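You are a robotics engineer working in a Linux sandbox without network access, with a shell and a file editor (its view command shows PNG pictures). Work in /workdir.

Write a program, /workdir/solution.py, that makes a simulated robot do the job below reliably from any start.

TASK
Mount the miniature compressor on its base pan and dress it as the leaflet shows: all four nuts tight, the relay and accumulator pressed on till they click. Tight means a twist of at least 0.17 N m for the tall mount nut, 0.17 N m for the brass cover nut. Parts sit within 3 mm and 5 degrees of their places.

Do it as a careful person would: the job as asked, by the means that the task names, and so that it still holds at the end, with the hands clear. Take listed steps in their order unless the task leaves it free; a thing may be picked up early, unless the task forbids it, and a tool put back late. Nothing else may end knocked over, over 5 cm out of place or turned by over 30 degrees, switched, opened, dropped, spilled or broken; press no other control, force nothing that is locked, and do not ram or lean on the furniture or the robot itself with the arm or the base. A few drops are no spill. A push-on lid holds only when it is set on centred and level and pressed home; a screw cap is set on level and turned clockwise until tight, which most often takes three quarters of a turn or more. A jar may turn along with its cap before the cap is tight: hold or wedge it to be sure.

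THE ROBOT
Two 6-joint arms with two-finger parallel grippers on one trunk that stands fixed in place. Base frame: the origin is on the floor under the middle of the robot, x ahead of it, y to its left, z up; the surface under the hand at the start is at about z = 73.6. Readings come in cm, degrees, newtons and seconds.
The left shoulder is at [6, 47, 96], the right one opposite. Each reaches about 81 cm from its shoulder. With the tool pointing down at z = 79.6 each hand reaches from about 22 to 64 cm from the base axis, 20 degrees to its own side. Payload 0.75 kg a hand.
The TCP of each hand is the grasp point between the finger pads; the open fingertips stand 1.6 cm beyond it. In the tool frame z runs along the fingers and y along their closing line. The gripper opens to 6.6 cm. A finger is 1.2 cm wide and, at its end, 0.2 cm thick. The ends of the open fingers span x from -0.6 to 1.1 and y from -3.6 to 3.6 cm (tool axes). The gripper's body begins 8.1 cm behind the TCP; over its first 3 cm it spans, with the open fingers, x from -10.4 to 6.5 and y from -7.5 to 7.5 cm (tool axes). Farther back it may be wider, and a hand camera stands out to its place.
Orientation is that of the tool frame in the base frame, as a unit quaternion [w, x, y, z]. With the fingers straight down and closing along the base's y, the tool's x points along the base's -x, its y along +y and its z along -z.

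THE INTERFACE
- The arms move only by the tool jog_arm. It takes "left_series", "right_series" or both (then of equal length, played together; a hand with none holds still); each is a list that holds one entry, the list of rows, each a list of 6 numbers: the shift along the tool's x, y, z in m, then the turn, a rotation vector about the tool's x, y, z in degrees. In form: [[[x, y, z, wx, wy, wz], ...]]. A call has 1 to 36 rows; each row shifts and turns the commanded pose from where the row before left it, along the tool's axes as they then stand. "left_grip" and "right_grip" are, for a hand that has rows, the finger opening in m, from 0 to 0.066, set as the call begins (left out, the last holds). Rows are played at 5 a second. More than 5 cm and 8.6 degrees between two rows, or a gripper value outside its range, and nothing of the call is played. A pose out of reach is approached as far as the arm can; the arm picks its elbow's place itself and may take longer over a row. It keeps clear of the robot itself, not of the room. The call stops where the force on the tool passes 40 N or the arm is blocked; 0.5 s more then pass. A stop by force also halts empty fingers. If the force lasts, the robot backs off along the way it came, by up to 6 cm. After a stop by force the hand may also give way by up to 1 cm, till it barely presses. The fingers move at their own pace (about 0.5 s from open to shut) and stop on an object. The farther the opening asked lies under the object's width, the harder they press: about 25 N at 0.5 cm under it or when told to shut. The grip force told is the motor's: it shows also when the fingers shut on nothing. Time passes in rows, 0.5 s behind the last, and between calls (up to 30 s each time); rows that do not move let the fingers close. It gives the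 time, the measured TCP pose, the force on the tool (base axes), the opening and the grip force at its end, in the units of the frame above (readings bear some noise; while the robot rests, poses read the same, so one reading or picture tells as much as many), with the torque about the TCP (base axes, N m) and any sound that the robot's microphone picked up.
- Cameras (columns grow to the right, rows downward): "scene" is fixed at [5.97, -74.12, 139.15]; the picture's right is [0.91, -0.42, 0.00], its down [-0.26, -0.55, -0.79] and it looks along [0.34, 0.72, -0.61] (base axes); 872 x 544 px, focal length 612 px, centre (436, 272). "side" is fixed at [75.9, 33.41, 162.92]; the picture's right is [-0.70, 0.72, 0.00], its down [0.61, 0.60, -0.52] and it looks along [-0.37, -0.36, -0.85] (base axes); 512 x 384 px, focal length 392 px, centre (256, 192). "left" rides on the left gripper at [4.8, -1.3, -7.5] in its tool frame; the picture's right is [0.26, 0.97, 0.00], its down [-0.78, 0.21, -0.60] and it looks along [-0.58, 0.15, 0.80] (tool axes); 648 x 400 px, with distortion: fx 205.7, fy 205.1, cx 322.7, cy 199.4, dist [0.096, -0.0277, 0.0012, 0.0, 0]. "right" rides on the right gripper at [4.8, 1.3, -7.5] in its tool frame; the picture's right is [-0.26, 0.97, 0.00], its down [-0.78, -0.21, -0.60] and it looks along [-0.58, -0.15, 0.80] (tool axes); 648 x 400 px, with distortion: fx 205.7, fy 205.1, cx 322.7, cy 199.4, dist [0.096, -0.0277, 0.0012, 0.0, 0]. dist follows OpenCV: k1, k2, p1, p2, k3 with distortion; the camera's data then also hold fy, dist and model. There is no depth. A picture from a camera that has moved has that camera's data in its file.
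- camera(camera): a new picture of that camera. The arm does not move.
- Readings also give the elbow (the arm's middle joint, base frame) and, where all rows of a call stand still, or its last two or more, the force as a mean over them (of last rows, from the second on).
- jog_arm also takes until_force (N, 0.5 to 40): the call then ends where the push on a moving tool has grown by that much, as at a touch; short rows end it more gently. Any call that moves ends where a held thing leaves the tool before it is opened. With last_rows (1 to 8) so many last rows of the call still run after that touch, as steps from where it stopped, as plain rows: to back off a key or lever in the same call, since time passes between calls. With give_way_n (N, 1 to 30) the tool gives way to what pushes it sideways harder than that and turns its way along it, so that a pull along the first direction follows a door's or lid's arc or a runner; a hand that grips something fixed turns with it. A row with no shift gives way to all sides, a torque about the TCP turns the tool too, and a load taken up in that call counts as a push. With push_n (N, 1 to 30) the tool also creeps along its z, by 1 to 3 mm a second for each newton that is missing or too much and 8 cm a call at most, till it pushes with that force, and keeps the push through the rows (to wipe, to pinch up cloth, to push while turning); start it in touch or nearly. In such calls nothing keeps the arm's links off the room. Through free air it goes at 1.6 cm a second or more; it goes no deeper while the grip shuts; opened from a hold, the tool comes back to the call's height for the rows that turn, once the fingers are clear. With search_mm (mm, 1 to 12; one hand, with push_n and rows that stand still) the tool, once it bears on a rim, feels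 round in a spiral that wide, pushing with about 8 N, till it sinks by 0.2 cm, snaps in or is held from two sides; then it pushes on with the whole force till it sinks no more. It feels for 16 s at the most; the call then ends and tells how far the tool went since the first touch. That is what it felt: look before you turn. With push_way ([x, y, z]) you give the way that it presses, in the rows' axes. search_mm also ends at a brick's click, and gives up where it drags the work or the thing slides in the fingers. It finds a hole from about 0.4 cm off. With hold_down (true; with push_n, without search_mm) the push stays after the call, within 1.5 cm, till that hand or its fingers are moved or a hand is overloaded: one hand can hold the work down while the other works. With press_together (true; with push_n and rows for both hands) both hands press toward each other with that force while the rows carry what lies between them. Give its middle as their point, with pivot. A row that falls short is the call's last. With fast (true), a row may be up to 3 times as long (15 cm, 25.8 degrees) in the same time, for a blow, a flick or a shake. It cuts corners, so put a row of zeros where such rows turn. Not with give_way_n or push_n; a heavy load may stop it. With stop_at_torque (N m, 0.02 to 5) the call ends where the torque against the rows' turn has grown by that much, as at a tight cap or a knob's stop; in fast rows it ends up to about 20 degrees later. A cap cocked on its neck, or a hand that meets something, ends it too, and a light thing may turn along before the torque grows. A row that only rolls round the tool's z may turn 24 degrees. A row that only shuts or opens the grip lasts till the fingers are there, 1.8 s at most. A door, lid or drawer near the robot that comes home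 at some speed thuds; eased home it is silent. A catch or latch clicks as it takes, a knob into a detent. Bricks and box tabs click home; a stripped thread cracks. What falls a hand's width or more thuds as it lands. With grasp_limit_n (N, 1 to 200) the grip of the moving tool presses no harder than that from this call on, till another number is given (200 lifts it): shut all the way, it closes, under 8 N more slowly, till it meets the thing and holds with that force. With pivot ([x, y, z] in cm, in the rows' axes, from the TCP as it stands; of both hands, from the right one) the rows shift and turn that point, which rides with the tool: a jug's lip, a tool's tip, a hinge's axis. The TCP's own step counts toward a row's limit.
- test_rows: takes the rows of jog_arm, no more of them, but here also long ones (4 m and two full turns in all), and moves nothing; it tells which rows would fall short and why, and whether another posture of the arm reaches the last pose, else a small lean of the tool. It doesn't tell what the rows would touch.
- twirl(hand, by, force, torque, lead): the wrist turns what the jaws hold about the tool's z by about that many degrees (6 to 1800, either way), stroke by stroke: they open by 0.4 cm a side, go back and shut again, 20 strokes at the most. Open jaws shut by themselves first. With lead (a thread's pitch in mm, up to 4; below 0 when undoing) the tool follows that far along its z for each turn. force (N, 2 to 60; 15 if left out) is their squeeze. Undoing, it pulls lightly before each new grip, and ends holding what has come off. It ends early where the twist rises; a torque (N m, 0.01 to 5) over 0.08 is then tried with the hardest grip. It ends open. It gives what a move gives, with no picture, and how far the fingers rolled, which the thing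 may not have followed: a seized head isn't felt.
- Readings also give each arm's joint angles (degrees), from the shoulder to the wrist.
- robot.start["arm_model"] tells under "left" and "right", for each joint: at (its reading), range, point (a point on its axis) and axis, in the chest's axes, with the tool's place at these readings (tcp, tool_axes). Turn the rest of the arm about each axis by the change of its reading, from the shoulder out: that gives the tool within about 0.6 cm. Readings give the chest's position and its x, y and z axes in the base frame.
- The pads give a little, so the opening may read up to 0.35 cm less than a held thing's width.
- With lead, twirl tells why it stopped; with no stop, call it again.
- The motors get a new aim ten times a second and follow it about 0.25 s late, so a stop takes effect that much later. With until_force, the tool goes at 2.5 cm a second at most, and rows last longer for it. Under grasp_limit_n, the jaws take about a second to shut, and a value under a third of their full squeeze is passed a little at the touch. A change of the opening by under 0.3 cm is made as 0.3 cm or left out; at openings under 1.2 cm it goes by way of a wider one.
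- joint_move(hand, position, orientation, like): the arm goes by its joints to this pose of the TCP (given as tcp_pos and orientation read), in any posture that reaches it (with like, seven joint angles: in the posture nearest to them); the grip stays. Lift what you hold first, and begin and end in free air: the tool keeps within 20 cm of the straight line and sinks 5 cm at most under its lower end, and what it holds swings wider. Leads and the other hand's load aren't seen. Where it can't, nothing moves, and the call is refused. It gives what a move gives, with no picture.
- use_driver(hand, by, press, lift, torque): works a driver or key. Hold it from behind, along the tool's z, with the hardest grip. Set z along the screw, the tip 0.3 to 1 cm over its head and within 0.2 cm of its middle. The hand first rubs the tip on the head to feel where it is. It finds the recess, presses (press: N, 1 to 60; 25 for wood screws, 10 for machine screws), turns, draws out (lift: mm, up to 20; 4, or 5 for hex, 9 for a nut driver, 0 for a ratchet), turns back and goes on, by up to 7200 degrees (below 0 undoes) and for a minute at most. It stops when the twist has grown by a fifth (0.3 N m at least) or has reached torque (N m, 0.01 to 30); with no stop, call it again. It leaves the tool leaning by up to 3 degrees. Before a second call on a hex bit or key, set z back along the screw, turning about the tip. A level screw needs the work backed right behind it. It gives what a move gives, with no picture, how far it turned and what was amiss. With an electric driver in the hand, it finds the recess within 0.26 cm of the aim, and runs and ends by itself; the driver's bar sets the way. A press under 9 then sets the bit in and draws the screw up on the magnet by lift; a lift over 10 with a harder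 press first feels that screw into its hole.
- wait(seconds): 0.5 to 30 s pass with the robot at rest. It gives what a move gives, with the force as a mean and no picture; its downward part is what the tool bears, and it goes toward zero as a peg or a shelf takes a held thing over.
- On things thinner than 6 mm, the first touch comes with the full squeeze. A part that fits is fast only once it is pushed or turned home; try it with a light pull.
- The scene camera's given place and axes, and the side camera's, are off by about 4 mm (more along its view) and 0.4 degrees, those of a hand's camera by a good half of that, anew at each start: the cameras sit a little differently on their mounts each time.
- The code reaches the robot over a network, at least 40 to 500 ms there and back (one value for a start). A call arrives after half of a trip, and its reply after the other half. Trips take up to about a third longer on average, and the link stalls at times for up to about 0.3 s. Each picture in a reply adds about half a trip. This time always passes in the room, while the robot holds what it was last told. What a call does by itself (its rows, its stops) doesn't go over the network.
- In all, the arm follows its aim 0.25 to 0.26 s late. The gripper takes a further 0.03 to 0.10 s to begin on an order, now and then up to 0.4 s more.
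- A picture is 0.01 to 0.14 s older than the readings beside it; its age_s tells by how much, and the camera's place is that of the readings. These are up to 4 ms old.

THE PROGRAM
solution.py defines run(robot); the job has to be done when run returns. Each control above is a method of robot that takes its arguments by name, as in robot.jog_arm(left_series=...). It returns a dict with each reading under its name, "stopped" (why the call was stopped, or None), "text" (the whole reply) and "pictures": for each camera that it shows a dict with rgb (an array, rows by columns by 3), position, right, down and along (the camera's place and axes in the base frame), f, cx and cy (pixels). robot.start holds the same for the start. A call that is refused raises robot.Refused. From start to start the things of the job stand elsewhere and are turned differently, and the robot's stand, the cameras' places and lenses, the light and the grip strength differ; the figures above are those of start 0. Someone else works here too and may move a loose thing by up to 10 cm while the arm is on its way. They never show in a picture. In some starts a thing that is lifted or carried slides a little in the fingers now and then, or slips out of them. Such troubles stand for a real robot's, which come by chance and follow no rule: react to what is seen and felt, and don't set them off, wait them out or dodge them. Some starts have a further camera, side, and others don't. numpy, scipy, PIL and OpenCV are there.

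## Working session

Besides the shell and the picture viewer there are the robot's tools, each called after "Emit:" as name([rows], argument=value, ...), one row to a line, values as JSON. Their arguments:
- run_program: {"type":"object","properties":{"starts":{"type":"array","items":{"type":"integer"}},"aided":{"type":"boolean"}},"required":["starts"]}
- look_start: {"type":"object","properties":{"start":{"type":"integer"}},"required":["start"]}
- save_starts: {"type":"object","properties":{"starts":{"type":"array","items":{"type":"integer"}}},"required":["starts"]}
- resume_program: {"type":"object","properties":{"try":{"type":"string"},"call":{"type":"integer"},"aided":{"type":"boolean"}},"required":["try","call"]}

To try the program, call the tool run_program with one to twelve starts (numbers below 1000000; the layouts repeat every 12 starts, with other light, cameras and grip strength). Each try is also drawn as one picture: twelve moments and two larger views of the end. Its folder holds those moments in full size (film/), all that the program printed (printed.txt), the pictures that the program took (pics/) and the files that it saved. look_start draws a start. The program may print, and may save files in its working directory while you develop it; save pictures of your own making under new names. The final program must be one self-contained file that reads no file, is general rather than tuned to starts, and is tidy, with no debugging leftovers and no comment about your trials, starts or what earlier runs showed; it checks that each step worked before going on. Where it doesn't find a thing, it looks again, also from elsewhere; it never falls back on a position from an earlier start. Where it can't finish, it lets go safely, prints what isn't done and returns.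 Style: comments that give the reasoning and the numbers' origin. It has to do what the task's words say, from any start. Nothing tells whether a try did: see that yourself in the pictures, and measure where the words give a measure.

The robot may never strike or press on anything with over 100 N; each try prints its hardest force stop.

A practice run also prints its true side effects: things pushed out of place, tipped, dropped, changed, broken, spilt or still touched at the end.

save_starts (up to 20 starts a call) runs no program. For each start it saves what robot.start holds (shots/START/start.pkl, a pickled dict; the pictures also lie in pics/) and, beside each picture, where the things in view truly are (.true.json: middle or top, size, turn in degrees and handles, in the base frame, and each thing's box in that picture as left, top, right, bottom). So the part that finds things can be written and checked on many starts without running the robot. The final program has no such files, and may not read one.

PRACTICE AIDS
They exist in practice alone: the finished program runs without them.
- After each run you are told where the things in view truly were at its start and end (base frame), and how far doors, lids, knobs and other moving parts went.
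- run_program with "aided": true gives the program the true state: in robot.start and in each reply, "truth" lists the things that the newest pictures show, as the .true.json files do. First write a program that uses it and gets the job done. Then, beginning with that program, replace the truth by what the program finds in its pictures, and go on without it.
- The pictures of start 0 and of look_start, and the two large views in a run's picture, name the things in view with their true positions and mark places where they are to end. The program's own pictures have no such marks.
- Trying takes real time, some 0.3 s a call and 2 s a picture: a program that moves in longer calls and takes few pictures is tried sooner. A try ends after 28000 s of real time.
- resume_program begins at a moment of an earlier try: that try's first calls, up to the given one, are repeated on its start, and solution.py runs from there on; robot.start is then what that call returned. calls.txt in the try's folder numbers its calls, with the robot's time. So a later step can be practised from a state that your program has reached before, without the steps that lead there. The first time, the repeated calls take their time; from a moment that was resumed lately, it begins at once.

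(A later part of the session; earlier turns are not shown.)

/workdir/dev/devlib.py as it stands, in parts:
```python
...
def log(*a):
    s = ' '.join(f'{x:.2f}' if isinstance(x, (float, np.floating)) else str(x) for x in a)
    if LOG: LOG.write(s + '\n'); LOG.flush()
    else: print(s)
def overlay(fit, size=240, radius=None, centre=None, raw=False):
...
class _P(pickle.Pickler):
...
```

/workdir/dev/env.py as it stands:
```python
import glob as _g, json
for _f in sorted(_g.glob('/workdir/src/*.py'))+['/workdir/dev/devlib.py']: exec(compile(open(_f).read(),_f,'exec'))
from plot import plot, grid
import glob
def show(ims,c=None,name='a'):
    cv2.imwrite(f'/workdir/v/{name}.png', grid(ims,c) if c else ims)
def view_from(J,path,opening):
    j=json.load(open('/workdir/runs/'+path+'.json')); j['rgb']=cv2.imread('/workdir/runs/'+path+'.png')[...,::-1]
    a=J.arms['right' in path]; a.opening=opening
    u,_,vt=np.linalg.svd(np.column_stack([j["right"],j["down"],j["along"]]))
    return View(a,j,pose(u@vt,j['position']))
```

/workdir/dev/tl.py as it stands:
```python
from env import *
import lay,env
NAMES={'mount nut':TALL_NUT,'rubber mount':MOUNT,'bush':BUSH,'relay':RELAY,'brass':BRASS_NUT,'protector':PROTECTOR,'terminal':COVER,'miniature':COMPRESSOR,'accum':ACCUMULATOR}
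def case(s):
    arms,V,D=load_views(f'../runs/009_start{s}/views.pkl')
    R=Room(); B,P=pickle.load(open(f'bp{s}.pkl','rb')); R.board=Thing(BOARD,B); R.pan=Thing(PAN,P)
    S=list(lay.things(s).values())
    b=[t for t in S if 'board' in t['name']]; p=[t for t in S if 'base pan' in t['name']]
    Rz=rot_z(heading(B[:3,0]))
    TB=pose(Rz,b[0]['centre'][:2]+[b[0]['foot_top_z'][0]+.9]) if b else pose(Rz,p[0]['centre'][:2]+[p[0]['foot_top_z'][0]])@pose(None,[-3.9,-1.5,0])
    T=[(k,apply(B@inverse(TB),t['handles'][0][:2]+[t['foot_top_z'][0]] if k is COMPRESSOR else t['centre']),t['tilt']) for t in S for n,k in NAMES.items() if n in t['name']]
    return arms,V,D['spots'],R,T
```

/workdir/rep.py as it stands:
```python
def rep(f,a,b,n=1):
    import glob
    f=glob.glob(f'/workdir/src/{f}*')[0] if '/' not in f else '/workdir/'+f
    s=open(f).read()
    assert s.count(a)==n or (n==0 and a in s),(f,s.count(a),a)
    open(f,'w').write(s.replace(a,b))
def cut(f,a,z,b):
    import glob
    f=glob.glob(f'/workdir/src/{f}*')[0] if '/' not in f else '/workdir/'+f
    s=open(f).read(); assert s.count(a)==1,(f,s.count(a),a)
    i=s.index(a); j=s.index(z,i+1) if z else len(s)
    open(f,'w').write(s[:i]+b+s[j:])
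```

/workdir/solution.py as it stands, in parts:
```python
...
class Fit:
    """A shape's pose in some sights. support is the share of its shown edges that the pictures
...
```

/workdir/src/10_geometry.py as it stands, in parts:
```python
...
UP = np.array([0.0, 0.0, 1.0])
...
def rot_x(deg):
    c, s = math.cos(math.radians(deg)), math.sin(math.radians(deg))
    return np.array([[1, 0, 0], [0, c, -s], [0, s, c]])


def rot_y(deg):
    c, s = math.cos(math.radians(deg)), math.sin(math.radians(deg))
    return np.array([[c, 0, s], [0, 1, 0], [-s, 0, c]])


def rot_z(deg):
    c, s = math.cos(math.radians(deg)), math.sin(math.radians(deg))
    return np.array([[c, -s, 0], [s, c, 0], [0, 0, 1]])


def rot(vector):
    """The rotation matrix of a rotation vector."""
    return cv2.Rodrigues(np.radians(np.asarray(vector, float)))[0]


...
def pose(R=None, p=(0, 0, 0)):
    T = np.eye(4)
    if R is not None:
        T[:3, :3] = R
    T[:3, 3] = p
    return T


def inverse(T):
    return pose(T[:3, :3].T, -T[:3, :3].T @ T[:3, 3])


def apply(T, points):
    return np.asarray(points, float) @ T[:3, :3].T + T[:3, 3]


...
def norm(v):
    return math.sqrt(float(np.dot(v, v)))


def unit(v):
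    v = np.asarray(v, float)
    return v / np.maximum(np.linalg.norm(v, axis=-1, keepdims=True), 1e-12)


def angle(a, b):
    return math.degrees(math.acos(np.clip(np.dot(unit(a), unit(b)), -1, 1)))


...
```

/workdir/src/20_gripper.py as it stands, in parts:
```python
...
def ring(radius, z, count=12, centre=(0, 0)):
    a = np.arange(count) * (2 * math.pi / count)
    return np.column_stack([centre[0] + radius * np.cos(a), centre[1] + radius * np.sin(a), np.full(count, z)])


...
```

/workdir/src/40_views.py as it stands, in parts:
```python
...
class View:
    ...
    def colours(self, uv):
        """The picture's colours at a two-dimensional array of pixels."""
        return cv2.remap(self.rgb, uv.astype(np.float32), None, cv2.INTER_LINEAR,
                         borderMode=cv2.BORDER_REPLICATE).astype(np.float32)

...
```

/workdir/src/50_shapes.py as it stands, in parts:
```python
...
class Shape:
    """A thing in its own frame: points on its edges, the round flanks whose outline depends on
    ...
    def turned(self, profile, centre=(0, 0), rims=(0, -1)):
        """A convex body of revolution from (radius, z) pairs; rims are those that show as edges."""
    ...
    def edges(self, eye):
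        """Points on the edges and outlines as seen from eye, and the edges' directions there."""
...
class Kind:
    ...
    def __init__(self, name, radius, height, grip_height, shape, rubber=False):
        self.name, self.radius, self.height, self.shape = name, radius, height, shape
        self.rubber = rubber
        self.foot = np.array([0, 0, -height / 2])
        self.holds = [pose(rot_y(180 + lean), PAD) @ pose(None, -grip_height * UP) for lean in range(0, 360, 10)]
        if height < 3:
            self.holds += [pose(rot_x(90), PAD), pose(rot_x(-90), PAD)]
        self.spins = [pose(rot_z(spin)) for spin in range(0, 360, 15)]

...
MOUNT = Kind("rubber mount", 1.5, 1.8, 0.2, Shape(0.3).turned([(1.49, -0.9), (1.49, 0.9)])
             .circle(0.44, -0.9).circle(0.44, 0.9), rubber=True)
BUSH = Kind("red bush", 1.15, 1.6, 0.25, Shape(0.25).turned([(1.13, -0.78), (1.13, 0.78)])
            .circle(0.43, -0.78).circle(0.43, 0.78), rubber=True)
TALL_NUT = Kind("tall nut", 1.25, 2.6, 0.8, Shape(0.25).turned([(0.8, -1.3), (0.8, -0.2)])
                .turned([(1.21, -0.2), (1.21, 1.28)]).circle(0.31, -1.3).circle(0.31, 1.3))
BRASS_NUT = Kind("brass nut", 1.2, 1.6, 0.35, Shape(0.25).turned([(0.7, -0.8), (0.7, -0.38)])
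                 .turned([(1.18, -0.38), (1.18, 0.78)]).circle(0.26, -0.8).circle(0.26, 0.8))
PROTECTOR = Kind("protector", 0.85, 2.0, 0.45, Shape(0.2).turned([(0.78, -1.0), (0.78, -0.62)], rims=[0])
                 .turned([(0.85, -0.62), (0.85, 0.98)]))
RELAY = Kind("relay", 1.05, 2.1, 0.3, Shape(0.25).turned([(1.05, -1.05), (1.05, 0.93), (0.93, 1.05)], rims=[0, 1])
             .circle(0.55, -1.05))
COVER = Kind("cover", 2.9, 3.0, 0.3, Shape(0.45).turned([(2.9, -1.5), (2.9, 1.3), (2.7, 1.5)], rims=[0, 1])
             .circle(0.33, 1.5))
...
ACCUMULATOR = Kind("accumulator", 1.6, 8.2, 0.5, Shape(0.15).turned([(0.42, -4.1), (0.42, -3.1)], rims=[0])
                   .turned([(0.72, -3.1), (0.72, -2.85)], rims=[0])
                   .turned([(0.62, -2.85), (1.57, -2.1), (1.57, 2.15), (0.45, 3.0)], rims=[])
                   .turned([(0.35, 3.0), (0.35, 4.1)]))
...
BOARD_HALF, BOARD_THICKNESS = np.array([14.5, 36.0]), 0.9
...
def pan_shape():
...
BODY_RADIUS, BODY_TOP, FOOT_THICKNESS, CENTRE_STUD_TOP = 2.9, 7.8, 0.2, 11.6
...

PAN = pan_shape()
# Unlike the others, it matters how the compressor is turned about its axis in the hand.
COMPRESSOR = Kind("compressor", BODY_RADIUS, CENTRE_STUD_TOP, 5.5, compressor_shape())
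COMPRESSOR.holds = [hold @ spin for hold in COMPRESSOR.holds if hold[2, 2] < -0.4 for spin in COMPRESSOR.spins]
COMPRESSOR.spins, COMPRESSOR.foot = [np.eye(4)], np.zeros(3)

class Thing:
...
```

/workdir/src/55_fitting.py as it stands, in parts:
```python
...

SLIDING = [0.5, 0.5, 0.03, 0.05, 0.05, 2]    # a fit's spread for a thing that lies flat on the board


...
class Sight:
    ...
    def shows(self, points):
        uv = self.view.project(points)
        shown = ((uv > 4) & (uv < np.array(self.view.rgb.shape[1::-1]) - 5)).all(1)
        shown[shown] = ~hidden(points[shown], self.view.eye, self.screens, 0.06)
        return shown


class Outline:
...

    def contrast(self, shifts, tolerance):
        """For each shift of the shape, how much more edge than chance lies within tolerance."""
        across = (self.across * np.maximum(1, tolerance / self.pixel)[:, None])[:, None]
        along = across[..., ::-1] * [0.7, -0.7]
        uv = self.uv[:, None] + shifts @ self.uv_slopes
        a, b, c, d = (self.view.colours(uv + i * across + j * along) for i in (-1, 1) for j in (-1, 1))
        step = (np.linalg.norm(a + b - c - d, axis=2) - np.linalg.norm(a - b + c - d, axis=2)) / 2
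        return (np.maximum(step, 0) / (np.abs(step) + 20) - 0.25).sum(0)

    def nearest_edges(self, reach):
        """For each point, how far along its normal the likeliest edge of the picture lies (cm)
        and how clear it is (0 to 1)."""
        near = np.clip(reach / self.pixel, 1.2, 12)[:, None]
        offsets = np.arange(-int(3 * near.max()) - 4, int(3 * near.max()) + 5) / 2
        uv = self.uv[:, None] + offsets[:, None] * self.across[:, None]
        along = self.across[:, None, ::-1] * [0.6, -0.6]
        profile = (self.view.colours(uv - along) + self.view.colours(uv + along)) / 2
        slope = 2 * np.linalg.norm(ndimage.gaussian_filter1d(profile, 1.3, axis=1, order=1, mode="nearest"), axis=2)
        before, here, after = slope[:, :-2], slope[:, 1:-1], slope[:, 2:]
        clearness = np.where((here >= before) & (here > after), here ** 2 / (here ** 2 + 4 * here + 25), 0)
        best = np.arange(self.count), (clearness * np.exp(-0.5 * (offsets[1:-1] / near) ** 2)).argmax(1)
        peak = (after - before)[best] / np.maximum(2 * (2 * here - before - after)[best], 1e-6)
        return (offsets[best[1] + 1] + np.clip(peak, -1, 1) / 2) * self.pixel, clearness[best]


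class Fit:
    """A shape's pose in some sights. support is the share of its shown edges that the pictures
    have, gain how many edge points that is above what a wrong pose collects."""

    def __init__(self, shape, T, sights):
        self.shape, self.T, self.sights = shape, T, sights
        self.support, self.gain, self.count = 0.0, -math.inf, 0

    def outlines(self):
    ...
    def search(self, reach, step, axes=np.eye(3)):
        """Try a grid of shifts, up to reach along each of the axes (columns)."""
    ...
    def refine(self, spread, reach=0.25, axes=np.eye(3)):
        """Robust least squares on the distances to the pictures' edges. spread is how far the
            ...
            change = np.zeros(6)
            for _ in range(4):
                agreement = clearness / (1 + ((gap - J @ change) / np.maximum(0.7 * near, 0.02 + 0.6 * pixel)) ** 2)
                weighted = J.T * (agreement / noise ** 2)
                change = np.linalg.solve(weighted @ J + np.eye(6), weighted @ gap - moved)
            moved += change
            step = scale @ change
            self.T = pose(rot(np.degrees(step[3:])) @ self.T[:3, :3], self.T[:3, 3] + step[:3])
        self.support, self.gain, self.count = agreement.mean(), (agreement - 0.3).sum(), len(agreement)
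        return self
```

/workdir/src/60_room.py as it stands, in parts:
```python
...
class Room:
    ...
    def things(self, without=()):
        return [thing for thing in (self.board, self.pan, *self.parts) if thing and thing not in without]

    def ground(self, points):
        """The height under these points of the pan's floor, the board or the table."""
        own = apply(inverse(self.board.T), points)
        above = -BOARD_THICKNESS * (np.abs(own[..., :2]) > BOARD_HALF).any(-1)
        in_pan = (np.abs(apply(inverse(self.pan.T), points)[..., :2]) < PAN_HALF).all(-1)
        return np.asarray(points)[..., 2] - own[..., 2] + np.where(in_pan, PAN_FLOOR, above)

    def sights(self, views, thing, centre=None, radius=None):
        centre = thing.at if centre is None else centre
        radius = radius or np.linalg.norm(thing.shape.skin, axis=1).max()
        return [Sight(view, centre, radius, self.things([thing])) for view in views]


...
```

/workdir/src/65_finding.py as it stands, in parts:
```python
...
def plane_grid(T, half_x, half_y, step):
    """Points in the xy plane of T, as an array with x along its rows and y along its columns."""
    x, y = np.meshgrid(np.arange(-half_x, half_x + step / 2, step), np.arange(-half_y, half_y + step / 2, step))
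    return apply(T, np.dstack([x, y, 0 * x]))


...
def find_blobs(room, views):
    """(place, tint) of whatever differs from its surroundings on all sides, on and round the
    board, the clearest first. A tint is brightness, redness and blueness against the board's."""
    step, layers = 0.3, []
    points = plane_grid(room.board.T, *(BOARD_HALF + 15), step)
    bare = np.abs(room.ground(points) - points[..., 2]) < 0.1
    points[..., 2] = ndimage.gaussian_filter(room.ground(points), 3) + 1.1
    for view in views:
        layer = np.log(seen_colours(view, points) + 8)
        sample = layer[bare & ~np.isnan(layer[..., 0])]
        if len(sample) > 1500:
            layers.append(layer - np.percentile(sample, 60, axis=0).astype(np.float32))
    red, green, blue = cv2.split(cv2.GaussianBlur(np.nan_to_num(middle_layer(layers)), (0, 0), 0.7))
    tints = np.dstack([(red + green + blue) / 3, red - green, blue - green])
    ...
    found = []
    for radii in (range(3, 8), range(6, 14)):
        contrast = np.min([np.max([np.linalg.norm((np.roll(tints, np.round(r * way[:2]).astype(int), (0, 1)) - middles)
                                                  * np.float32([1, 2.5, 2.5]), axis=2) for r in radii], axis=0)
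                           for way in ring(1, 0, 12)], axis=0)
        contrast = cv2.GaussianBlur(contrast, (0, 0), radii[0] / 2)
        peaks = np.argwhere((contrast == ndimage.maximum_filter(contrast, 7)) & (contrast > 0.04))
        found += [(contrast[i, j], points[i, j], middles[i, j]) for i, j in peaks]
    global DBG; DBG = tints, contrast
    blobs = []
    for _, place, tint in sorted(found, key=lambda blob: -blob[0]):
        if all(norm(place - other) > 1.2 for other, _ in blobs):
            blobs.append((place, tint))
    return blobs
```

```bash
cd /workdir && python3 - <<'E'
from rep import *
rep('65',"    global DBG; DBG = tints, contrast\n","")
rep('65','''BOARD_HALF + 15), step)
''','''BOARD_HALF + 15), step)[:, 30:]    # the table ends 5 cm before the board
''')
E
cat >> src/65_finding.py <<'E'
# For each kind: how many the kit has, its usual tint, and how far the tint strays with the light.
KIT = {COMPRESSOR: (1, (-1.3, 0.03, 0.04), (1.1, 0.35, 0.2)),
       BUSH: (3, (-0.7, 0.71, -0.09), (0.6, 0.3, 0.2)),
       RELAY: (1, (-0.5, -0.35, 0.57), (0.6, 0.3, 0.25)),
       BRASS_NUT: (1, (-0.35, 0.08, -0.5), (0.8, 0.2, 0.4)),
       ACCUMULATOR: (1, (-1.2, -0.05, 0.11), (0.8, 0.12, 0.12)),
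       MOUNT: (3, (-1.3, -0.04, 0.11), (0.8, 0.12, 0.12)),
       TALL_NUT: (3, (-0.4, -0.05, 0.03), (0.8, 0.1, 0.16)),
       COVER: (1, (-0.6, -0.05, 0.09), (0.9, 0.1, 0.14)),
       PROTECTOR: (1, (-0.1, -0.01, 0.0), (0.6, 0.08, 0.12))}


def rests(room, kind, place, reach):
    """The ways in which a part may rest near a place: on an end, on its side, or tipped over the
    board's edge."""
    board, poses = room.board.T, []
    around = room.ground(place + ring(reach + 0.3, 0))
    for level in [around.mean()] if np.ptp(around) < 0.4 else [around.min(), around.max()]:
        under = pose(board[:3, :3], [*place[:2], level])
        poses += [under @ pose(rot_x(flip), -kind.foot) for flip in (0, 180)]
        poses += [under @ pose(rot_z(yaw) @ rot_y(90), kind.radius * UP)
                  for yaw in range(0, 360, {ACCUMULATOR: 24, COVER: 72}.get(kind, 40))]
    own = apply(inverse(board), place)
    for axis in np.flatnonzero(np.abs(np.abs(own[:2]) - BOARD_HALF - kind.radius / 2) < kind.radius / 2 + reach):
        tilt = math.asin(BOARD_THICKNESS / (1.45 * kind.radius))
        R = board[:3, :3] @ rot(np.cross(UP, np.eye(3)[axis]) * math.copysign(math.degrees(tilt), own[axis]))
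        rise = kind.radius * math.sin(tilt) + kind.height / 2 * math.cos(tilt) - BOARD_THICKNESS - own[2]
        poses += [pose(R @ rot_x(flip), place + rise * UP) for flip in (0, 180)]
    return poses


def best_either_way(kind, poses, sights):
    """The best fit from these poses, each also tried the other way up."""
    spread = [0.5, 0.5, 0.5, 10, 10, 20]
    best = max((Fit(kind.shape, T, sights).refine(spread, 0.3) for T in poses), key=lambda fit: fit.gain)
    other = Fit(kind.shape, best.T @ pose(rot_x(180)), sights).search((0, 0, 1.2), 0.15, best.T[:3, :3])
    return max((fit.refine(spread, 0.15) for fit in (best, other)), key=lambda fit: fit.gain)


def recognise(room, kind, place, views):
    """The best fit of a kind of part near a blob, in the nearest views that show the place."""
    sights = room.sights(sorted(views, key=lambda view: norm(view.eye - place)), None, place, 2 * kind.radius + 2)
    sights = [sight for sight in sights if sight.shows(place + ring(kind.radius, 0.5, 6)).sum() >= 4][:7]
    reach = 1.3 * kind.radius if kind in (COMPRESSOR, COVER, PROTECTOR, TALL_NUT, ACCUMULATOR) else 0.6
    if kind is COMPRESSOR:
        poses, shape = [pose(room.board.T[:3, :3], [*place[:2], room.ground(place)])], CORE
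    else:
        poses, shape = rests(room, kind, place, reach), kind.shape
    fits = [Fit(shape, T, sights[:4]).search((reach, reach, 0), max(0.28, reach / 8)) for T in poses]
    poses = [fit.T for fit in sorted(fits, key=lambda fit: -fit.gain)[:3]]
    if kind is not COMPRESSOR:
        return best_either_way(kind, poses, sights)
    fit = Fit(CORE, poses[0], sights).search((0.4, 0.4, 0.8), 0.4).refine([0.5, 0.5, 0.5, 3, 3, 1], 0.4)
    if fit.support > 0.4:
        fit = max((Fit(kind.shape, fit.T @ pose(rot_z(yaw)), sights[:5]).search((0, 0, 0), 0.4) for yaw in range(0, 360, 5)),
                  key=lambda fit: fit.gain)
        fit = max((Fit(kind.shape, fit.T @ pose(rot_z(yaw)), sights).refine([0.3, 0.3, 0.3, 2, 2, 4], 0.3)
                   for yaw in (0, 120, 240)), key=lambda fit: fit.gain)
    return fit


def find_parts(room, views):
    """Add to the room the parts of the kit that it lacks. A clear fit is taken at once, a faint
    one only if no blob gives a better one."""
    blobs = find_blobs(room, views)
    for kind, (count, usual, stray) in KIT.items():
        faint = []

        def lacking():
            return count - sum(part.kind is kind for part in room.parts)

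        def add(fit):
            if lacking() and not room.taken(fit.T[:3, 3], 0.5 * min(kind.radius, kind.height / 2)):
                room.parts.append(Thing(kind.shape, fit.T, kind))
                log("found", kind.name, apply(inverse(room.board.T), fit.T[:3, 3]), angle(fit.T[:3, 2], UP), fit.support, len(fit.sights), "tried", len(faint), max([0.0] + [f.support for f in faint if norm(f.T[:3, 3] - fit.T[:3, 3]) > 2]))

        for place, tint in blobs:
            if lacking() and (np.abs(tint - usual) < stray).all() and not room.taken(place, 0.2):
                fit = recognise(room, kind, place, views)
                if fit.support > 0.55 and len(fit.sights) >= 4:
                    add(fit)
                elif len(fit.sights) >= 2:
                    faint.append(fit)
        for fit in sorted(faint, key=lambda fit: -fit.gain):
            if fit.support > 0.4:
                add(fit)


def find_clutter(room, spots):
    """Points on what stands round the board: clusters of spots, and the whole sheet of the
    leaflet, taken as the plane that holds the most spots behind the board."""
    own = apply(inverse(room.board.T), spots)
    own = own[(own[:, 2] > 0.5) & (np.abs(own) < [70, 80, 45]).all(1) & (np.abs(own[:, :2]) > BOARD_HALF + [5, 8]).any(1)
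              & (own[:, 0] > -BOARD_HALF[0])]
    points = [own[spatial.cKDTree(own).query(own, 3)[0][:, 2] < 3]]
    behind, sheet = own[(own[:, 0] > BOARD_HALF[0]) & (np.abs(own[:, 1]) < BOARD_HALF[1])], []
    for a, b, c in np.random.default_rng(0).choice(behind, (200, 3)) if len(behind) else []:
        normal = unit(np.cross(b - a, c - a))
        near = behind[np.abs((behind - a) @ normal) < 0.5]
        if abs(normal[0]) > 0.5 and len(near) > len(sheet):
            sheet = near
    if len(sheet) >= 12:
        normal = np.linalg.svd(sheet - sheet.mean(0), full_matrices=False)[2][2]
        level = unit(np.cross(UP, normal))
        frame = pose(np.column_stack([level, np.cross(normal, level), normal]), sheet.mean(0))
        low, high = np.percentile(apply(inverse(frame), sheet), [1, 99], axis=0)
        # The print ends up to 4 cm short of the sheet's edges.
        points.append(plane_grid(frame @ pose(None, (low + high) / 2), *((high - low)[:2] / 2 + 4), 1.5).reshape(-1, 3))
        log("leaflet", len(sheet), len(behind), len(points[0]), normal, points[1].min(0), points[1].max(0))
    return apply(room.board.T, np.vstack(points))


E
python3 - <<'E'
from rep import *
rep('60','''    def sights(''','''    def taken(self, point, margin):
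        """Whether a known thing fills the place."""
        return any((solid.faces @ [*apply(inverse(thing.T), point), 1]).max() < margin
                   for thing in self.things() for solid in thing.shape.solids)

    def sights(''')
rep('50','''PAN = pan_shape()
''','''PAN = pan_shape()
# What of the compressor looks the same from all sides.
CORE = Shape(0.5).turned([(2.8, 0.3), (2.87, BODY_TOP)], rims=[1]).turned([(0.27, BODY_TOP), (0.27, CENTRE_STUD_TOP)], rims=[1])
''')
E
cd dev; cat > t9.py <<'E'
from tl import *
import sys
env.LOG=open(f'/tmp/f{sys.argv[1]}.txt','w')
for s in range(int(sys.argv[1]),12,2):
    arms,V,sp,R,T=case(s); t=time.process_time(); env.log('L',s); R.clutter=find_clutter(R,sp); find_parts(R,V); bad=[]
    for k,p,tilt in T:
        m=min((m for m in R.parts if m.kind is k),key=lambda m:norm(m.at-p),default=None)
        if not m or norm(m.at-p)>0.5 or abs(angle(m.axis,UP)-tilt)>8: bad.append((k.name,m and round(norm(m.at-p),1),m and round(angle(m.axis,UP)),tilt))
    print(s,round(time.process_time()-t,1),bad,flush=True)
    env._P(open(f'room{s}.pkl','wb')).dump(R)
E
python3 t9.py 0 & python3 t9.py 1; wait; cat /tmp/f?.txt | grep -E 'leaflet|cover|protector|compressor' | sort | cut -c1-110
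```

```text
1 17.5 [('compressor', 26.9, 10, 0), ('red bush', 0.2, 179, 0), ('protector', 0.3, 169, 0)]
0 28.0 [('compressor', None, None, 0), ('rubber mount', 0.5, 179, 0), ('protector', 0.4, 158, 90), ('tall nut', 0.3, 12, 0)]
2 14.7 [('compressor', None, None, 0), ('rubber mount', 0.2, 158, 22), ('red bush', 0.2, 178, 0), ('rubber mount', 0.2, 180, 0), ('red bush', 0.2, 178, 0), ('protector', 0.1, 175, 0), ('brass nut', 0.2, 19, 0)]
3 42.0 [('compressor', 24.1, 11, 0), ('rubber mount', 0.3, 179, 0), ('tall nut', 0.2, 8, 0)]
4 19.5 [('compressor', None, None, 0), ('rubber mount', 0.2, 154, 26), ('red bush', 0.1, 179, 0), ('rubber mount', 0.1, 179, 0), ('rubber mount', 0.1, 179, 0), ('red bush', 0.1, 178, 0), ('protector', 0.1, 178, 0)]
6 20.1 [('compressor', None, None, 0), ('rubber mount', 0.3, 159, 21), ('red bush', 0.2, 180, 0), ('protector', 0.2, 175, 0)]
5 24.8 [('compressor', 25.0, 9, 0), ('rubber mount', 0.3, 150, 30), ('rubber mount', 0.2, 179, 0), ('red bush', 0.2, 180, 0), ('protector', 0.2, 177, 0), ('brass nut', 63.6, 19, 90)]
8 24.1 [('compressor', None, None, 0), ('red bush', 0.1, 178, 0), ('rubber mount', 0.1, 179, 0), ('red bush', 0.2, 179, 0), ('protector', 54.6, 55, 0), ('brass nut', 75.3, 144, 90)]
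7 29.0 [('compressor', None, None, 0), ('red bush', 0.1, 179, 0), ('rubber mount', 0.2, 157, 22), ('red bush', 0.2, 178, 0), ('rubber mount', 0.2, 154, 26), ('red bush', 0.1, 178, 0), ('protector', 0.4, 179, 0), ('cover', 0.4, 169, 11)]
10 17.5 [('compressor', None, None, 0), ('rubber mount', 0.2, 157, 23), ('protector', 48.3, 122, 0)]
9 24.7 [('compressor', None, None, 0), ('rubber mount', 0.1, 180, 0), ('red bush', 0.1, 180, 0), ('rubber mount', 0.1, 179, 0), ('red bush', 0.2, 177, 0), ('protector', 0.2, 178, 0)]
11 26.8 [('compressor', 30.4, 7, 0), ('red bush', 0.1, 179, 0), ('tall nut', 27.3, 1, 90)]
found compressor [ 25.07 -10.93  -1.53] 8.74 0.42 7 tried 80 0.43
found compressor [ 25.26 -10.32  -1.13] 11.09 0.41 7 tried 73 0.38
found compressor [ 27.95 -13.45  -1.65] 7.09 0.46 7 tried 63 0.45
found compressor [26.07 -9.14 -1.52] 9.98 0.40 6 tried 54 0.37
found cover [ -9.34 -31.22   1.65] 0.86 0.66 7 tried 21 0.42
found cover [-10.09 -28.4    1.59] 0.24 0.62 7 tried 4 0.42
found cover [-10.52  -9.85   1.65] 2.60 0.58 7 tried 4 0.38
found cover [-12.67 -32.44   1.74] 0.83 0.57 7 tried 17 0.41
found cover [-12.95 -11.14   1.6 ] 0.19 0.56 7 tried 17 0.45
found cover [-13.25 -25.3    1.53] 1.08 0.60 7 tried 16 0.51
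found cover [-15.14 -35.43   0.96] 169.11 0.63 4 tried 8 0.41
found cover [-15.18 -31.36   1.48] 16.18 0.70 6 tried 18 0.42
found cover [-15.61 -12.05   1.24] 15.55 0.55 7 tried 80 0.55
found cover [-15.88 -29.76   1.32] 11.90 0.65 6 tried 4 0.43
found cover [-16.2  -29.87   1.32] 10.56 0.61 7 tried 12 0.48
found cover [-16.28 -27.11   1.15] 10.49 0.66 4 tried 8 0.52
found protector [  0.71 -12.91   1.18] 174.91 0.68 7 tried 15 0.51
found protector [ -0.94 -34.76   1.14] 2.39 0.66 7 tried 10 0.49
found protector [ -3.54 -37.54  -0.  ] 158.03 0.63 7 tried 2 0.32
found protector [ -5.82 -16.98   1.1 ] 176.98 0.65 7 tried 6 0.54
found protector [ -6.44 -15.68   1.15] 178.48 0.71 7 tried 21 0.55
found protector [ -9.31 -22.64   1.08] 178.13 0.65 7 tried 8 0.51
found protector [-14.35  -2.3    1.11] 3.39 0.75 7 tried 18 0.53
found protector [-17.37 -26.83   0.23] 179.26 0.64 4 tried 1 0.38
found protector [-17.67 -20.47   0.34] 169.43 0.73 7 tried 3 0.54
found protector [-18.04 -21.93   0.11] 175.05 0.65 7 tried 1 0.36
found protector [18.19 21.34  1.15] 54.55 0.61 7 tried 23 0.54
found protector [25.88 29.19  0.48] 121.70 0.56 7 tried 8 0.61
leaflet 120 120 107 [ 0.85  0.15 -0.5 ] [ 15.2  -23.91  -1.52] [40.07 23.42 28.31]
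leaflet 132 133 119 [-0.87 -0.02  0.5 ] [ 18.64 -20.24  -2.72] [37.   26.66 27.16]
leaflet 172 172 162 [-0.86  0.13  0.5 ] [ 16.17 -16.38  -2.63] [40.37 33.66 27.3 ]
leaflet 182 185 177 [ 0.87 -0.04 -0.49] [ 17.65 -18.51  -2.54] [37.32 27.2  28.77]
leaflet 202 203 192 [-0.87 -0.01  0.5 ] [ 17.73 -22.    -2.81] [36.54 24.8  28.35]
leaflet 242 242 254 [ 0.86  0.09 -0.5 ] [ 15.45 -26.02  -2.4 ] [38.11 20.65 28.82]
leaflet 242 243 248 [-0.87  0.01  0.5 ] [ 18.38 -24.39  -2.48] [36.9  20.88 28.79]
leaflet 244 246 235 [-0.87 -0.07  0.5 ] [ 15.82 -18.79  -2.37] [37.3  27.52 28.9 ]
leaflet 245 248 240 [ 0.87  0.05 -0.5 ] [ 16.79 -19.77  -2.31] [37.33 24.76 28.96]
leaflet 265 268 264 [-0.86 -0.09  0.5 ] [ 15.65 -18.41  -2.48] [38.26 28.24 28.75]
leaflet 266 266 265 [ 0.87  0.04 -0.5 ] [ 18.75 -18.64  -2.47] [38.6  25.63 28.77]
leaflet 269 273 278 [-0.87 -0.02  0.5 ] [ 18.31 -21.39  -2.35] [37.55 27.09 28.89]
```

```bash
cd /workdir/dev; cat > t10.py <<'E'
from tl import *
rows=[]
for s,k,tilt in ((0,COMPRESSOR,0),(0,PROTECTOR,90),(8,PROTECTOR,0),(10,PROTECTOR,0),(5,BRASS_NUT,90),(8,BRASS_NUT,90),(2,BRASS_NUT,0),(11,TALL_NUT,90),(3,COVER,14)):
    arms,V,sp,R,T=case(s); B=find_blobs(R,V)
    for kk,p,tt in T:
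        if kk is k and tt==tilt:
            b=min(B,key=lambda b:norm((b[0]-p)[:2])); f=recognise(R,k,b[0],V); g=recognise(R,k,p,V); print(s,k.name,b[0]-p,b[1],'%.2f %.2f'%(f.support,g.support),f.T[:3,3]-p,g.T[:3,3]-p,g.T[:3,2])
            ims=overlay(g,150); rows+=ims+[0*ims[0]]*(7-len(ims))
show(rows,7)
E
python3 t10.py
```

```text
0 compressor [ 3.27 -1.72  1.08] [-0.52 -0.04  0.07] 0.66 0.68 [0.01 0.11 0.12] [0.02 0.12 0.13] [ 0. -0.  1.]
0 protector [ 0.2  -0.41  0.31] [ 0.11 -0.03  0.04] 0.61 0.62 [ 0.31 -0.11  0.1 ] [ 0.31 -0.14  0.11] [ 0.24 -0.21 -0.95]
8 protector [-0.29 -0.04  0.1 ] [ 0.07 -0.02  0.03] 0.71 0.71 [-0.12  0.07  0.15] [-0.12  0.07  0.15] [-0.01 -0.03 -1.  ]
10 protector [-0.24  0.2   0.1 ] [ 0.17 -0.02  0.01] 0.72 0.72 [-0.09  0.11  0.11] [-0.09  0.11  0.11] [ 0.03 -0.01 -1.  ]
5 brass nut [-0.17  0.   -0.07] [-0.55  0.1  -0.51] 0.53 0.53 [-0.33  0.17 -0.18] [-0.34  0.16 -0.22] [-0.31 -0.08 -0.95]
8 brass nut [-0.14  0.22 -0.07] [-0.65  0.14 -0.57] 0.48 0.49 [-0.28  0.19  0.29] [-0.27  0.2   0.27] [-0.13  0.08 -0.99]
2 brass nut [-0.11 -0.14  0.3 ] [ 0.07  0.   -0.24] 0.63 0.66 [0.17 0.15 0.07] [ 0.15 -0.19  0.01] [-0.18  0.2   0.96]
11 tall nut [-0.3  -0.09 -0.1 ] [-0.09 -0.09  0.09] 0.46 0.48 [-0.07  0.07  0.74] [-0.07 -0.07  0.63] [-0.26  0.97  0.04]
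11 tall nut [-1.02 -0.7  -0.1 ] [-0.74 -0.07  0.05] 0.59 0.59 [-0.18  0.05  0.04] [-0.16  0.06  0.03] [0.98 0.18 0.11]
3 cover [-0.32 -0.49 -1.04] [-0.15 -0.08  0.15] 0.55 0.53 [ 0.01  0.1  -0.06] [ 0.02  0.08 -0.08] [-0.27 -0.    0.96]
```

View /workdir/v/a.png

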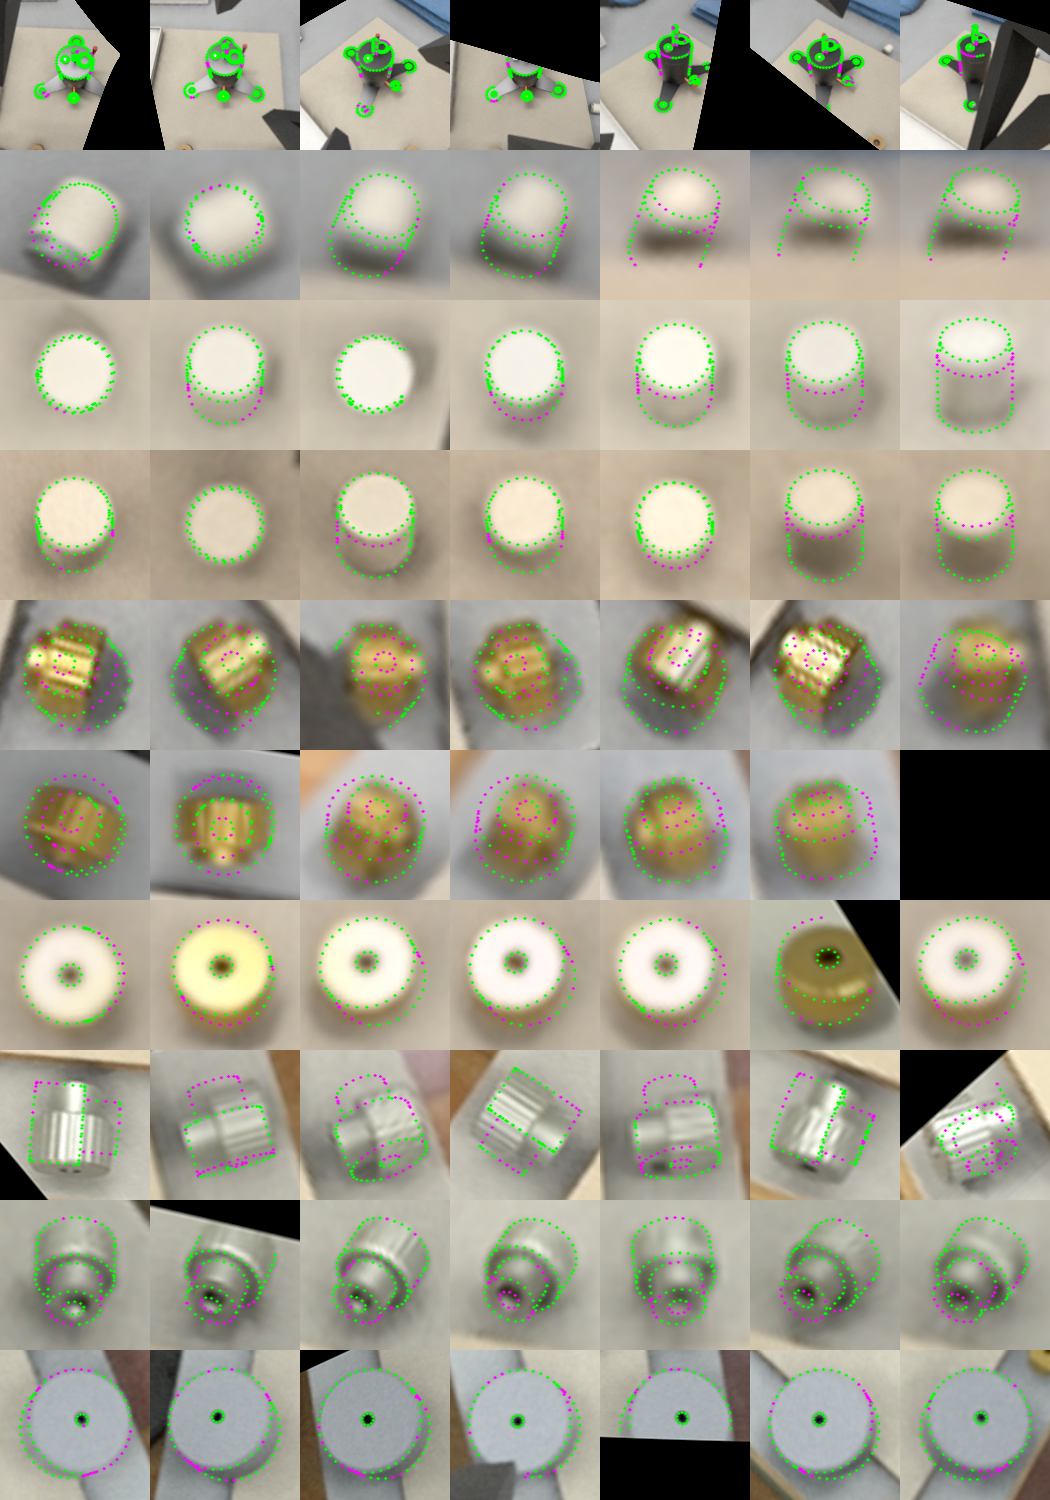

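```bash
cd /workdir && python3 - <<'E'
from rep import *
cut('55','    def contrast(','class Fit:','''    def contrast(self, shifts, tolerance):
        """For each shift of the shape, how much more edge runs along its outline than across it."""
        across = (self.across * np.maximum(0.8, tolerance / self.pixel)[:, None])[:, None].astype(np.float32)
        along = across[..., ::-1] * np.float32([1, -1])
        uv = (self.uv[:, None] + shifts @ self.uv_slopes).astype(np.float32)
        step, slant = (cv2.transform((self.view.colours(uv + way) - self.view.colours(uv - way)) ** 2, np.ones((1, 3)))
                       for way in (across, along))
        return self.weights @ (step / (step + 6 * slant + 12 * np.sqrt(step) + 100) - 0.2)

    @property
    def weights(self):
        """Points that fall on the same pixels share their say."""
        return 1 / np.exp(-spatial.distance.cdist(self.uv, self.uv, "sqeuclidean") / 4).sum(1)

    def nearest_edges(self, reach):
        """For each point, how far along its normal the likeliest edge of the picture lies (cm),
        and how clear it is and true in direction (0 to 1)."""
        near = np.clip(reach / self.pixel, 1.2, 12)[:, None]
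        offsets = np.arange(-int(3 * near.max()) - 4, int(3 * near.max()) + 5) / 2
        uv = self.uv[:, None] + offsets[:, None] * self.across[:, None]
        along = self.across[:, None, ::-1] * [0.9, -0.9]
        one, two = self.view.colours(uv - along), self.view.colours(uv + along)
        slope = np.linalg.norm(ndimage.gaussian_filter1d(one + two, 1.3, axis=1, order=1, mode="nearest"), axis=2)
        slant = np.linalg.norm(cv2.blur(one - two, (3, 1)), axis=2)[:, 1:-1] / 1.8
        before, here, after = slope[:, :-2], slope[:, 1:-1], slope[:, 2:]
        clearness = ((here >= before) & (here > after)) * here ** 2 / (here ** 2 + 6 * slant ** 2 + 3 * here + 12)
        best = np.arange(self.count), (clearness * np.exp(-0.5 * (offsets[1:-1] / near) ** 2)).argmax(1)
        peak = (after - before)[best] / np.maximum(2 * (2 * here - before - after)[best], 1e-6)
        return (offsets[best[1] + 1] + np.clip(peak, -1, 1) / 2) * self.pixel, clearness[best]


''')
rep('55','''        self.support, self.gain, self.count = agreement.mean(), (agreement - 0.3).sum(), len(agreement)
''','''        weights = np.concatenate([outline.weights for outline in outlines])
        self.support, self.gain, self.count = np.average(agreement, weights=weights), weights @ (agreement - 0.25), len(weights)
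''')
rep('65','not room.taken(fit.T[:3, 3], 0.5 * min(kind.radius, kind.height / 2))','not room.taken(apply(fit.T, kind.middle), 0.4)')
rep('50','''        self.foot = np.array([0, 0, -height / 2])
''','''        self.middle, self.foot = np.zeros(3), -height / 2 * UP
''')
rep('50','COMPRESSOR.spins, COMPRESSOR.foot = [np.eye(4)], np.zeros(3)','COMPRESSOR.spins, COMPRESSOR.middle, COMPRESSOR.foot = [np.eye(4)], 5 * UP, np.zeros(3)')
rep('50','.turned([(0.85, -0.62), (0.85, 0.98)]))','.turned([(0.85, -0.62), (0.85, 0.9), (0.78, 1.0)]))')
rep('50','(0.93, 1.05)], rims=[0, 1])','(0.95, 1.05)], rims=[0, 1, 2])')
rep('60','''        return any((solid.faces @ [*apply(inverse(thing.T), point), 1]).max() < margin
                   for thing in self.things() for solid in thing.shape.solids)
''','''        return (np.linalg.norm((self.clutter - point)[:, :2], axis=1).min(initial=9) < 1.2
                or any((solid.faces @ [*apply(inverse(thing.T), point), 1]).max() < margin
                       for thing in self.things() for solid in thing.shape.solids))
''')
cut('65','def best_either_way','def find_parts','''def fit_part(room, kind, place, reach, sights):
    """The best fit of a part, however it rests, within reach of a place."""
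    def refined(fits):
        fits = sorted(fits, key=lambda fit: -fit.gain)[:4]
        return max((fit.refine(LOOSE, 0.2) for fit in fits), key=lambda fit: fit.gain)

    best = refined(Fit(kind.shape, T, sights).search((reach, reach, 0), max(0.18, reach / 6))
                   for T in rests(room, kind, place, reach, 24))
    if not kind.rubber:
        best = refined(Fit(kind.shape, best.T @ pose(rot_x(flip)), sights).search((0.1, 0.1, 0.6), 0.1, best.T[:3, :3])
                       for flip in (0, 180))
    return best.refine(LOOSE, 0.15)


def fit_compressor(core):
    """How the compressor is turned: the feet tell it but for thirds of a turn, the socket which."""
    fit = max((Fit(COMPRESSOR.shape, core.T @ pose(rot_z(yaw)), core.sights[:5]).search((0, 0, 0), 0.4)
               for yaw in range(0, 360, 5)), key=lambda fit: fit.gain)
    return max((Fit(COMPRESSOR.shape, fit.T @ pose(rot_z(yaw)), core.sights).refine([0.3, 0.3, 0.3, 2, 2, 4], 0.3)
                for yaw in (0, 120, 240)), key=lambda fit: fit.gain)


def recognise(room, kind, place, views):
    """The best fit of a kind of part near a blob, in the nearest views that show the place. A
    quick search comes first and rules most blobs out."""
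    sights = room.sights(sorted(views, key=lambda view: norm(view.eye - place))[:13], None, place, 2 * kind.radius + 2)
    sights = [sight for sight in sights if sight.shows(place + ring(kind.radius, 0.5, 6)).sum() >= 4][:6]
    reach, shape = 1.3 * kind.radius, CORE if kind is COMPRESSOR else kind.shape
    poses = [T for T in rests(room, kind, place, reach, 72) if T[2, 2] > (0.8 if kind.radius > 2 else -0.5)]
    fit = max((Fit(shape, T, sights[:3]).search((reach, reach, 0), max(0.28, reach / 8)) for T in poses),
              key=lambda fit: fit.gain)
    fit = Fit(shape, fit.T, sights).refine(LOOSE, 0.35)
    if fit.support < 0.22:
        return fit
    return fit_compressor(fit) if kind is COMPRESSOR else fit_part(room, kind, fit.T[:3, 3], 0.7, sights)


''')
rep('65','def rests(room, kind, place, reach):','def rests(room, kind, place, reach, yaw_step):')
rep('65','''        poses += [under @ pose(rot_z(yaw) @ rot_y(90), kind.radius * UP)
                  for yaw in range(0, 360, {ACCUMULATOR: 24, COVER: 72}.get(kind, 40))]''','''        poses += [under @ pose(rot_z(yaw) @ rot_y(90), kind.radius * UP) for yaw in range(0, 360, yaw_step)]''')
rep('65','board, poses = room.board.T, []','board, poses, flips = room.board.T, [], [0] if kind.rubber else [0, 180]')
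rep('65','-kind.foot) for flip in (0, 180)]','-kind.foot) for flip in flips]')
rep('65','rise * UP) for flip in (0, 180)]','rise * UP) for flip in flips]')
rep('65','+ kind.height / 2 * math.cos(tilt)','- kind.foot[2] * math.cos(tilt)')
rep('65','fit.support > 0.55','fit.support > 0.9')
rep('65','            if fit.support > 0.4:\n','            if fit.support > 0.25:\n')
rep('55','''SLIDING = [0.5, 0.5, 0.03, 0.05, 0.05, 2]    # a fit's spread for a thing that lies flat on the board
''','''# How far off a fit may begin: for a thing that lies flat on the board, and for any other.
SLIDING, LOOSE = [0.5, 0.5, 0.03, 0.05, 0.05, 2], [0.4, 0.4, 0.25, 8, 8, 12]
''')
E
cd dev; python3 t9.py 0 & python3 t9.py 1; wait;  cat > ff <<'E'
cat /tmp/f?.txt | grep found | sed 's/\[.*\]//' | awk '{k=$2; s[k]=s[k] " " $(NF-4); w[k]=w[k] " " $NF} END{for(k in s){print k, s[k]; if(k!="red"&&k!="tall"&&k!="rubber")print "   other",w[k]}}'
E
sh ff
```

```text
0 28.0 [('protector', 0.2, 167, 90), ('tall nut', 0.3, 13, 0), ('brass nut', 0.3, 162, 90)]
1 35.5 [('protector', 0.2, 177, 0)]
2 35.2 [('protector', 0.1, 174, 0)]
3 33.0 [('tall nut', 0.3, 11, 0)]
4 32.8 []
5 41.0 [('brass nut', 0.4, 162, 90)]
6 33.6 [('protector', 0.2, 180, 0)]
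7 32.7 [('protector', 0.4, 175, 0)]
8 33.5 [('brass nut', 0.7, 16, 90)]
9 32.2 []
10 38.7 []
11 43.9 [('protector', 44.4, 90, 0), ('tall nut', 14.8, 1, 90)]
compressor  0.53 0.52 0.55 0.58 0.54 0.56 0.52 0.49 0.53 0.54 0.58 0.49
   other  0.20 0.19 0.21 0.26 0.17 0.20 0.18 0.22 0.17 0.17 0.20 0.19
tall  0.45 0.52 0.34 0.53 0.49 0.45 0.53 0.53 0.44 0.50 0.47 0.37 0.52 0.46 0.45 0.54 0.43 0.43 0.58 0.51 0.48 0.54 0.50 0.47 0.52 0.52 0.50 0.51 0.45 0.44 0.54 0.57 0.51 0.51 0.35 0.34
relay  0.62 0.51 0.59 0.61 0.49 0.62 0.52 0.52 0.50 0.63 0.59 0.65
   other  0.25 0.22 0.21 0.24 0.24 0.23 0.23 0.29 0.23 0.22 0.28 0.25
red  0.66 0.65 0.52 0.70 0.69 0.62 0.66 0.57 0.58 0.69 0.64 0.50 0.68 0.59 0.63 0.67 0.65 0.68 0.73 0.67 0.59 0.70 0.47 0.42 0.69 0.67 0.49 0.69 0.66 0.61 0.64 0.63 0.67 0.70 0.65 0.57
rubber  0.68 0.62 0.62 0.72 0.67 0.59 0.65 0.63 0.60 0.67 0.61 0.58 0.71 0.71 0.49 0.67 0.65 0.68 0.69 0.71 0.64 0.67 0.73 0.55 0.69 0.70 0.63 0.63 0.72 0.60 0.60 0.63 0.41 0.74 0.59 0.55
protector  0.41 0.65 0.52 0.56 0.59 0.59 0.62 0.46 0.55 0.39 0.52 0.30
   other  0.44 0.52 0.54 0.81 0.52 0.54 0.63 0.53 0.81 0.44 0.41 0.65
cover  0.49 0.56 0.44 0.47 0.53 0.46 0.49 0.46 0.52 0.42 0.55 0.53
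   other  0.20 0.33 0.24 0.75 0.29 0.48 0.38 0.22 0.26 0.26 0.42 0.32
accumulator  0.45 0.48 0.43 0.54 0.54 0.50 0.53 0.44 0.49 0.45 0.51 0.52
   other  0.32 0.33 0.81 0.81 0.55 0.47 0.89 0.83 0.78 0.31 0.91 0.80
brass  0.33 0.56 0.55 0.54 0.38 0.45 0.57 0.56 0.34 0.47 0.48 0.63
   other  0.33 0.31 0.30 0.34 0.39 0.39 0.31 0.33 0.30 0.30 0.38 0.44
```

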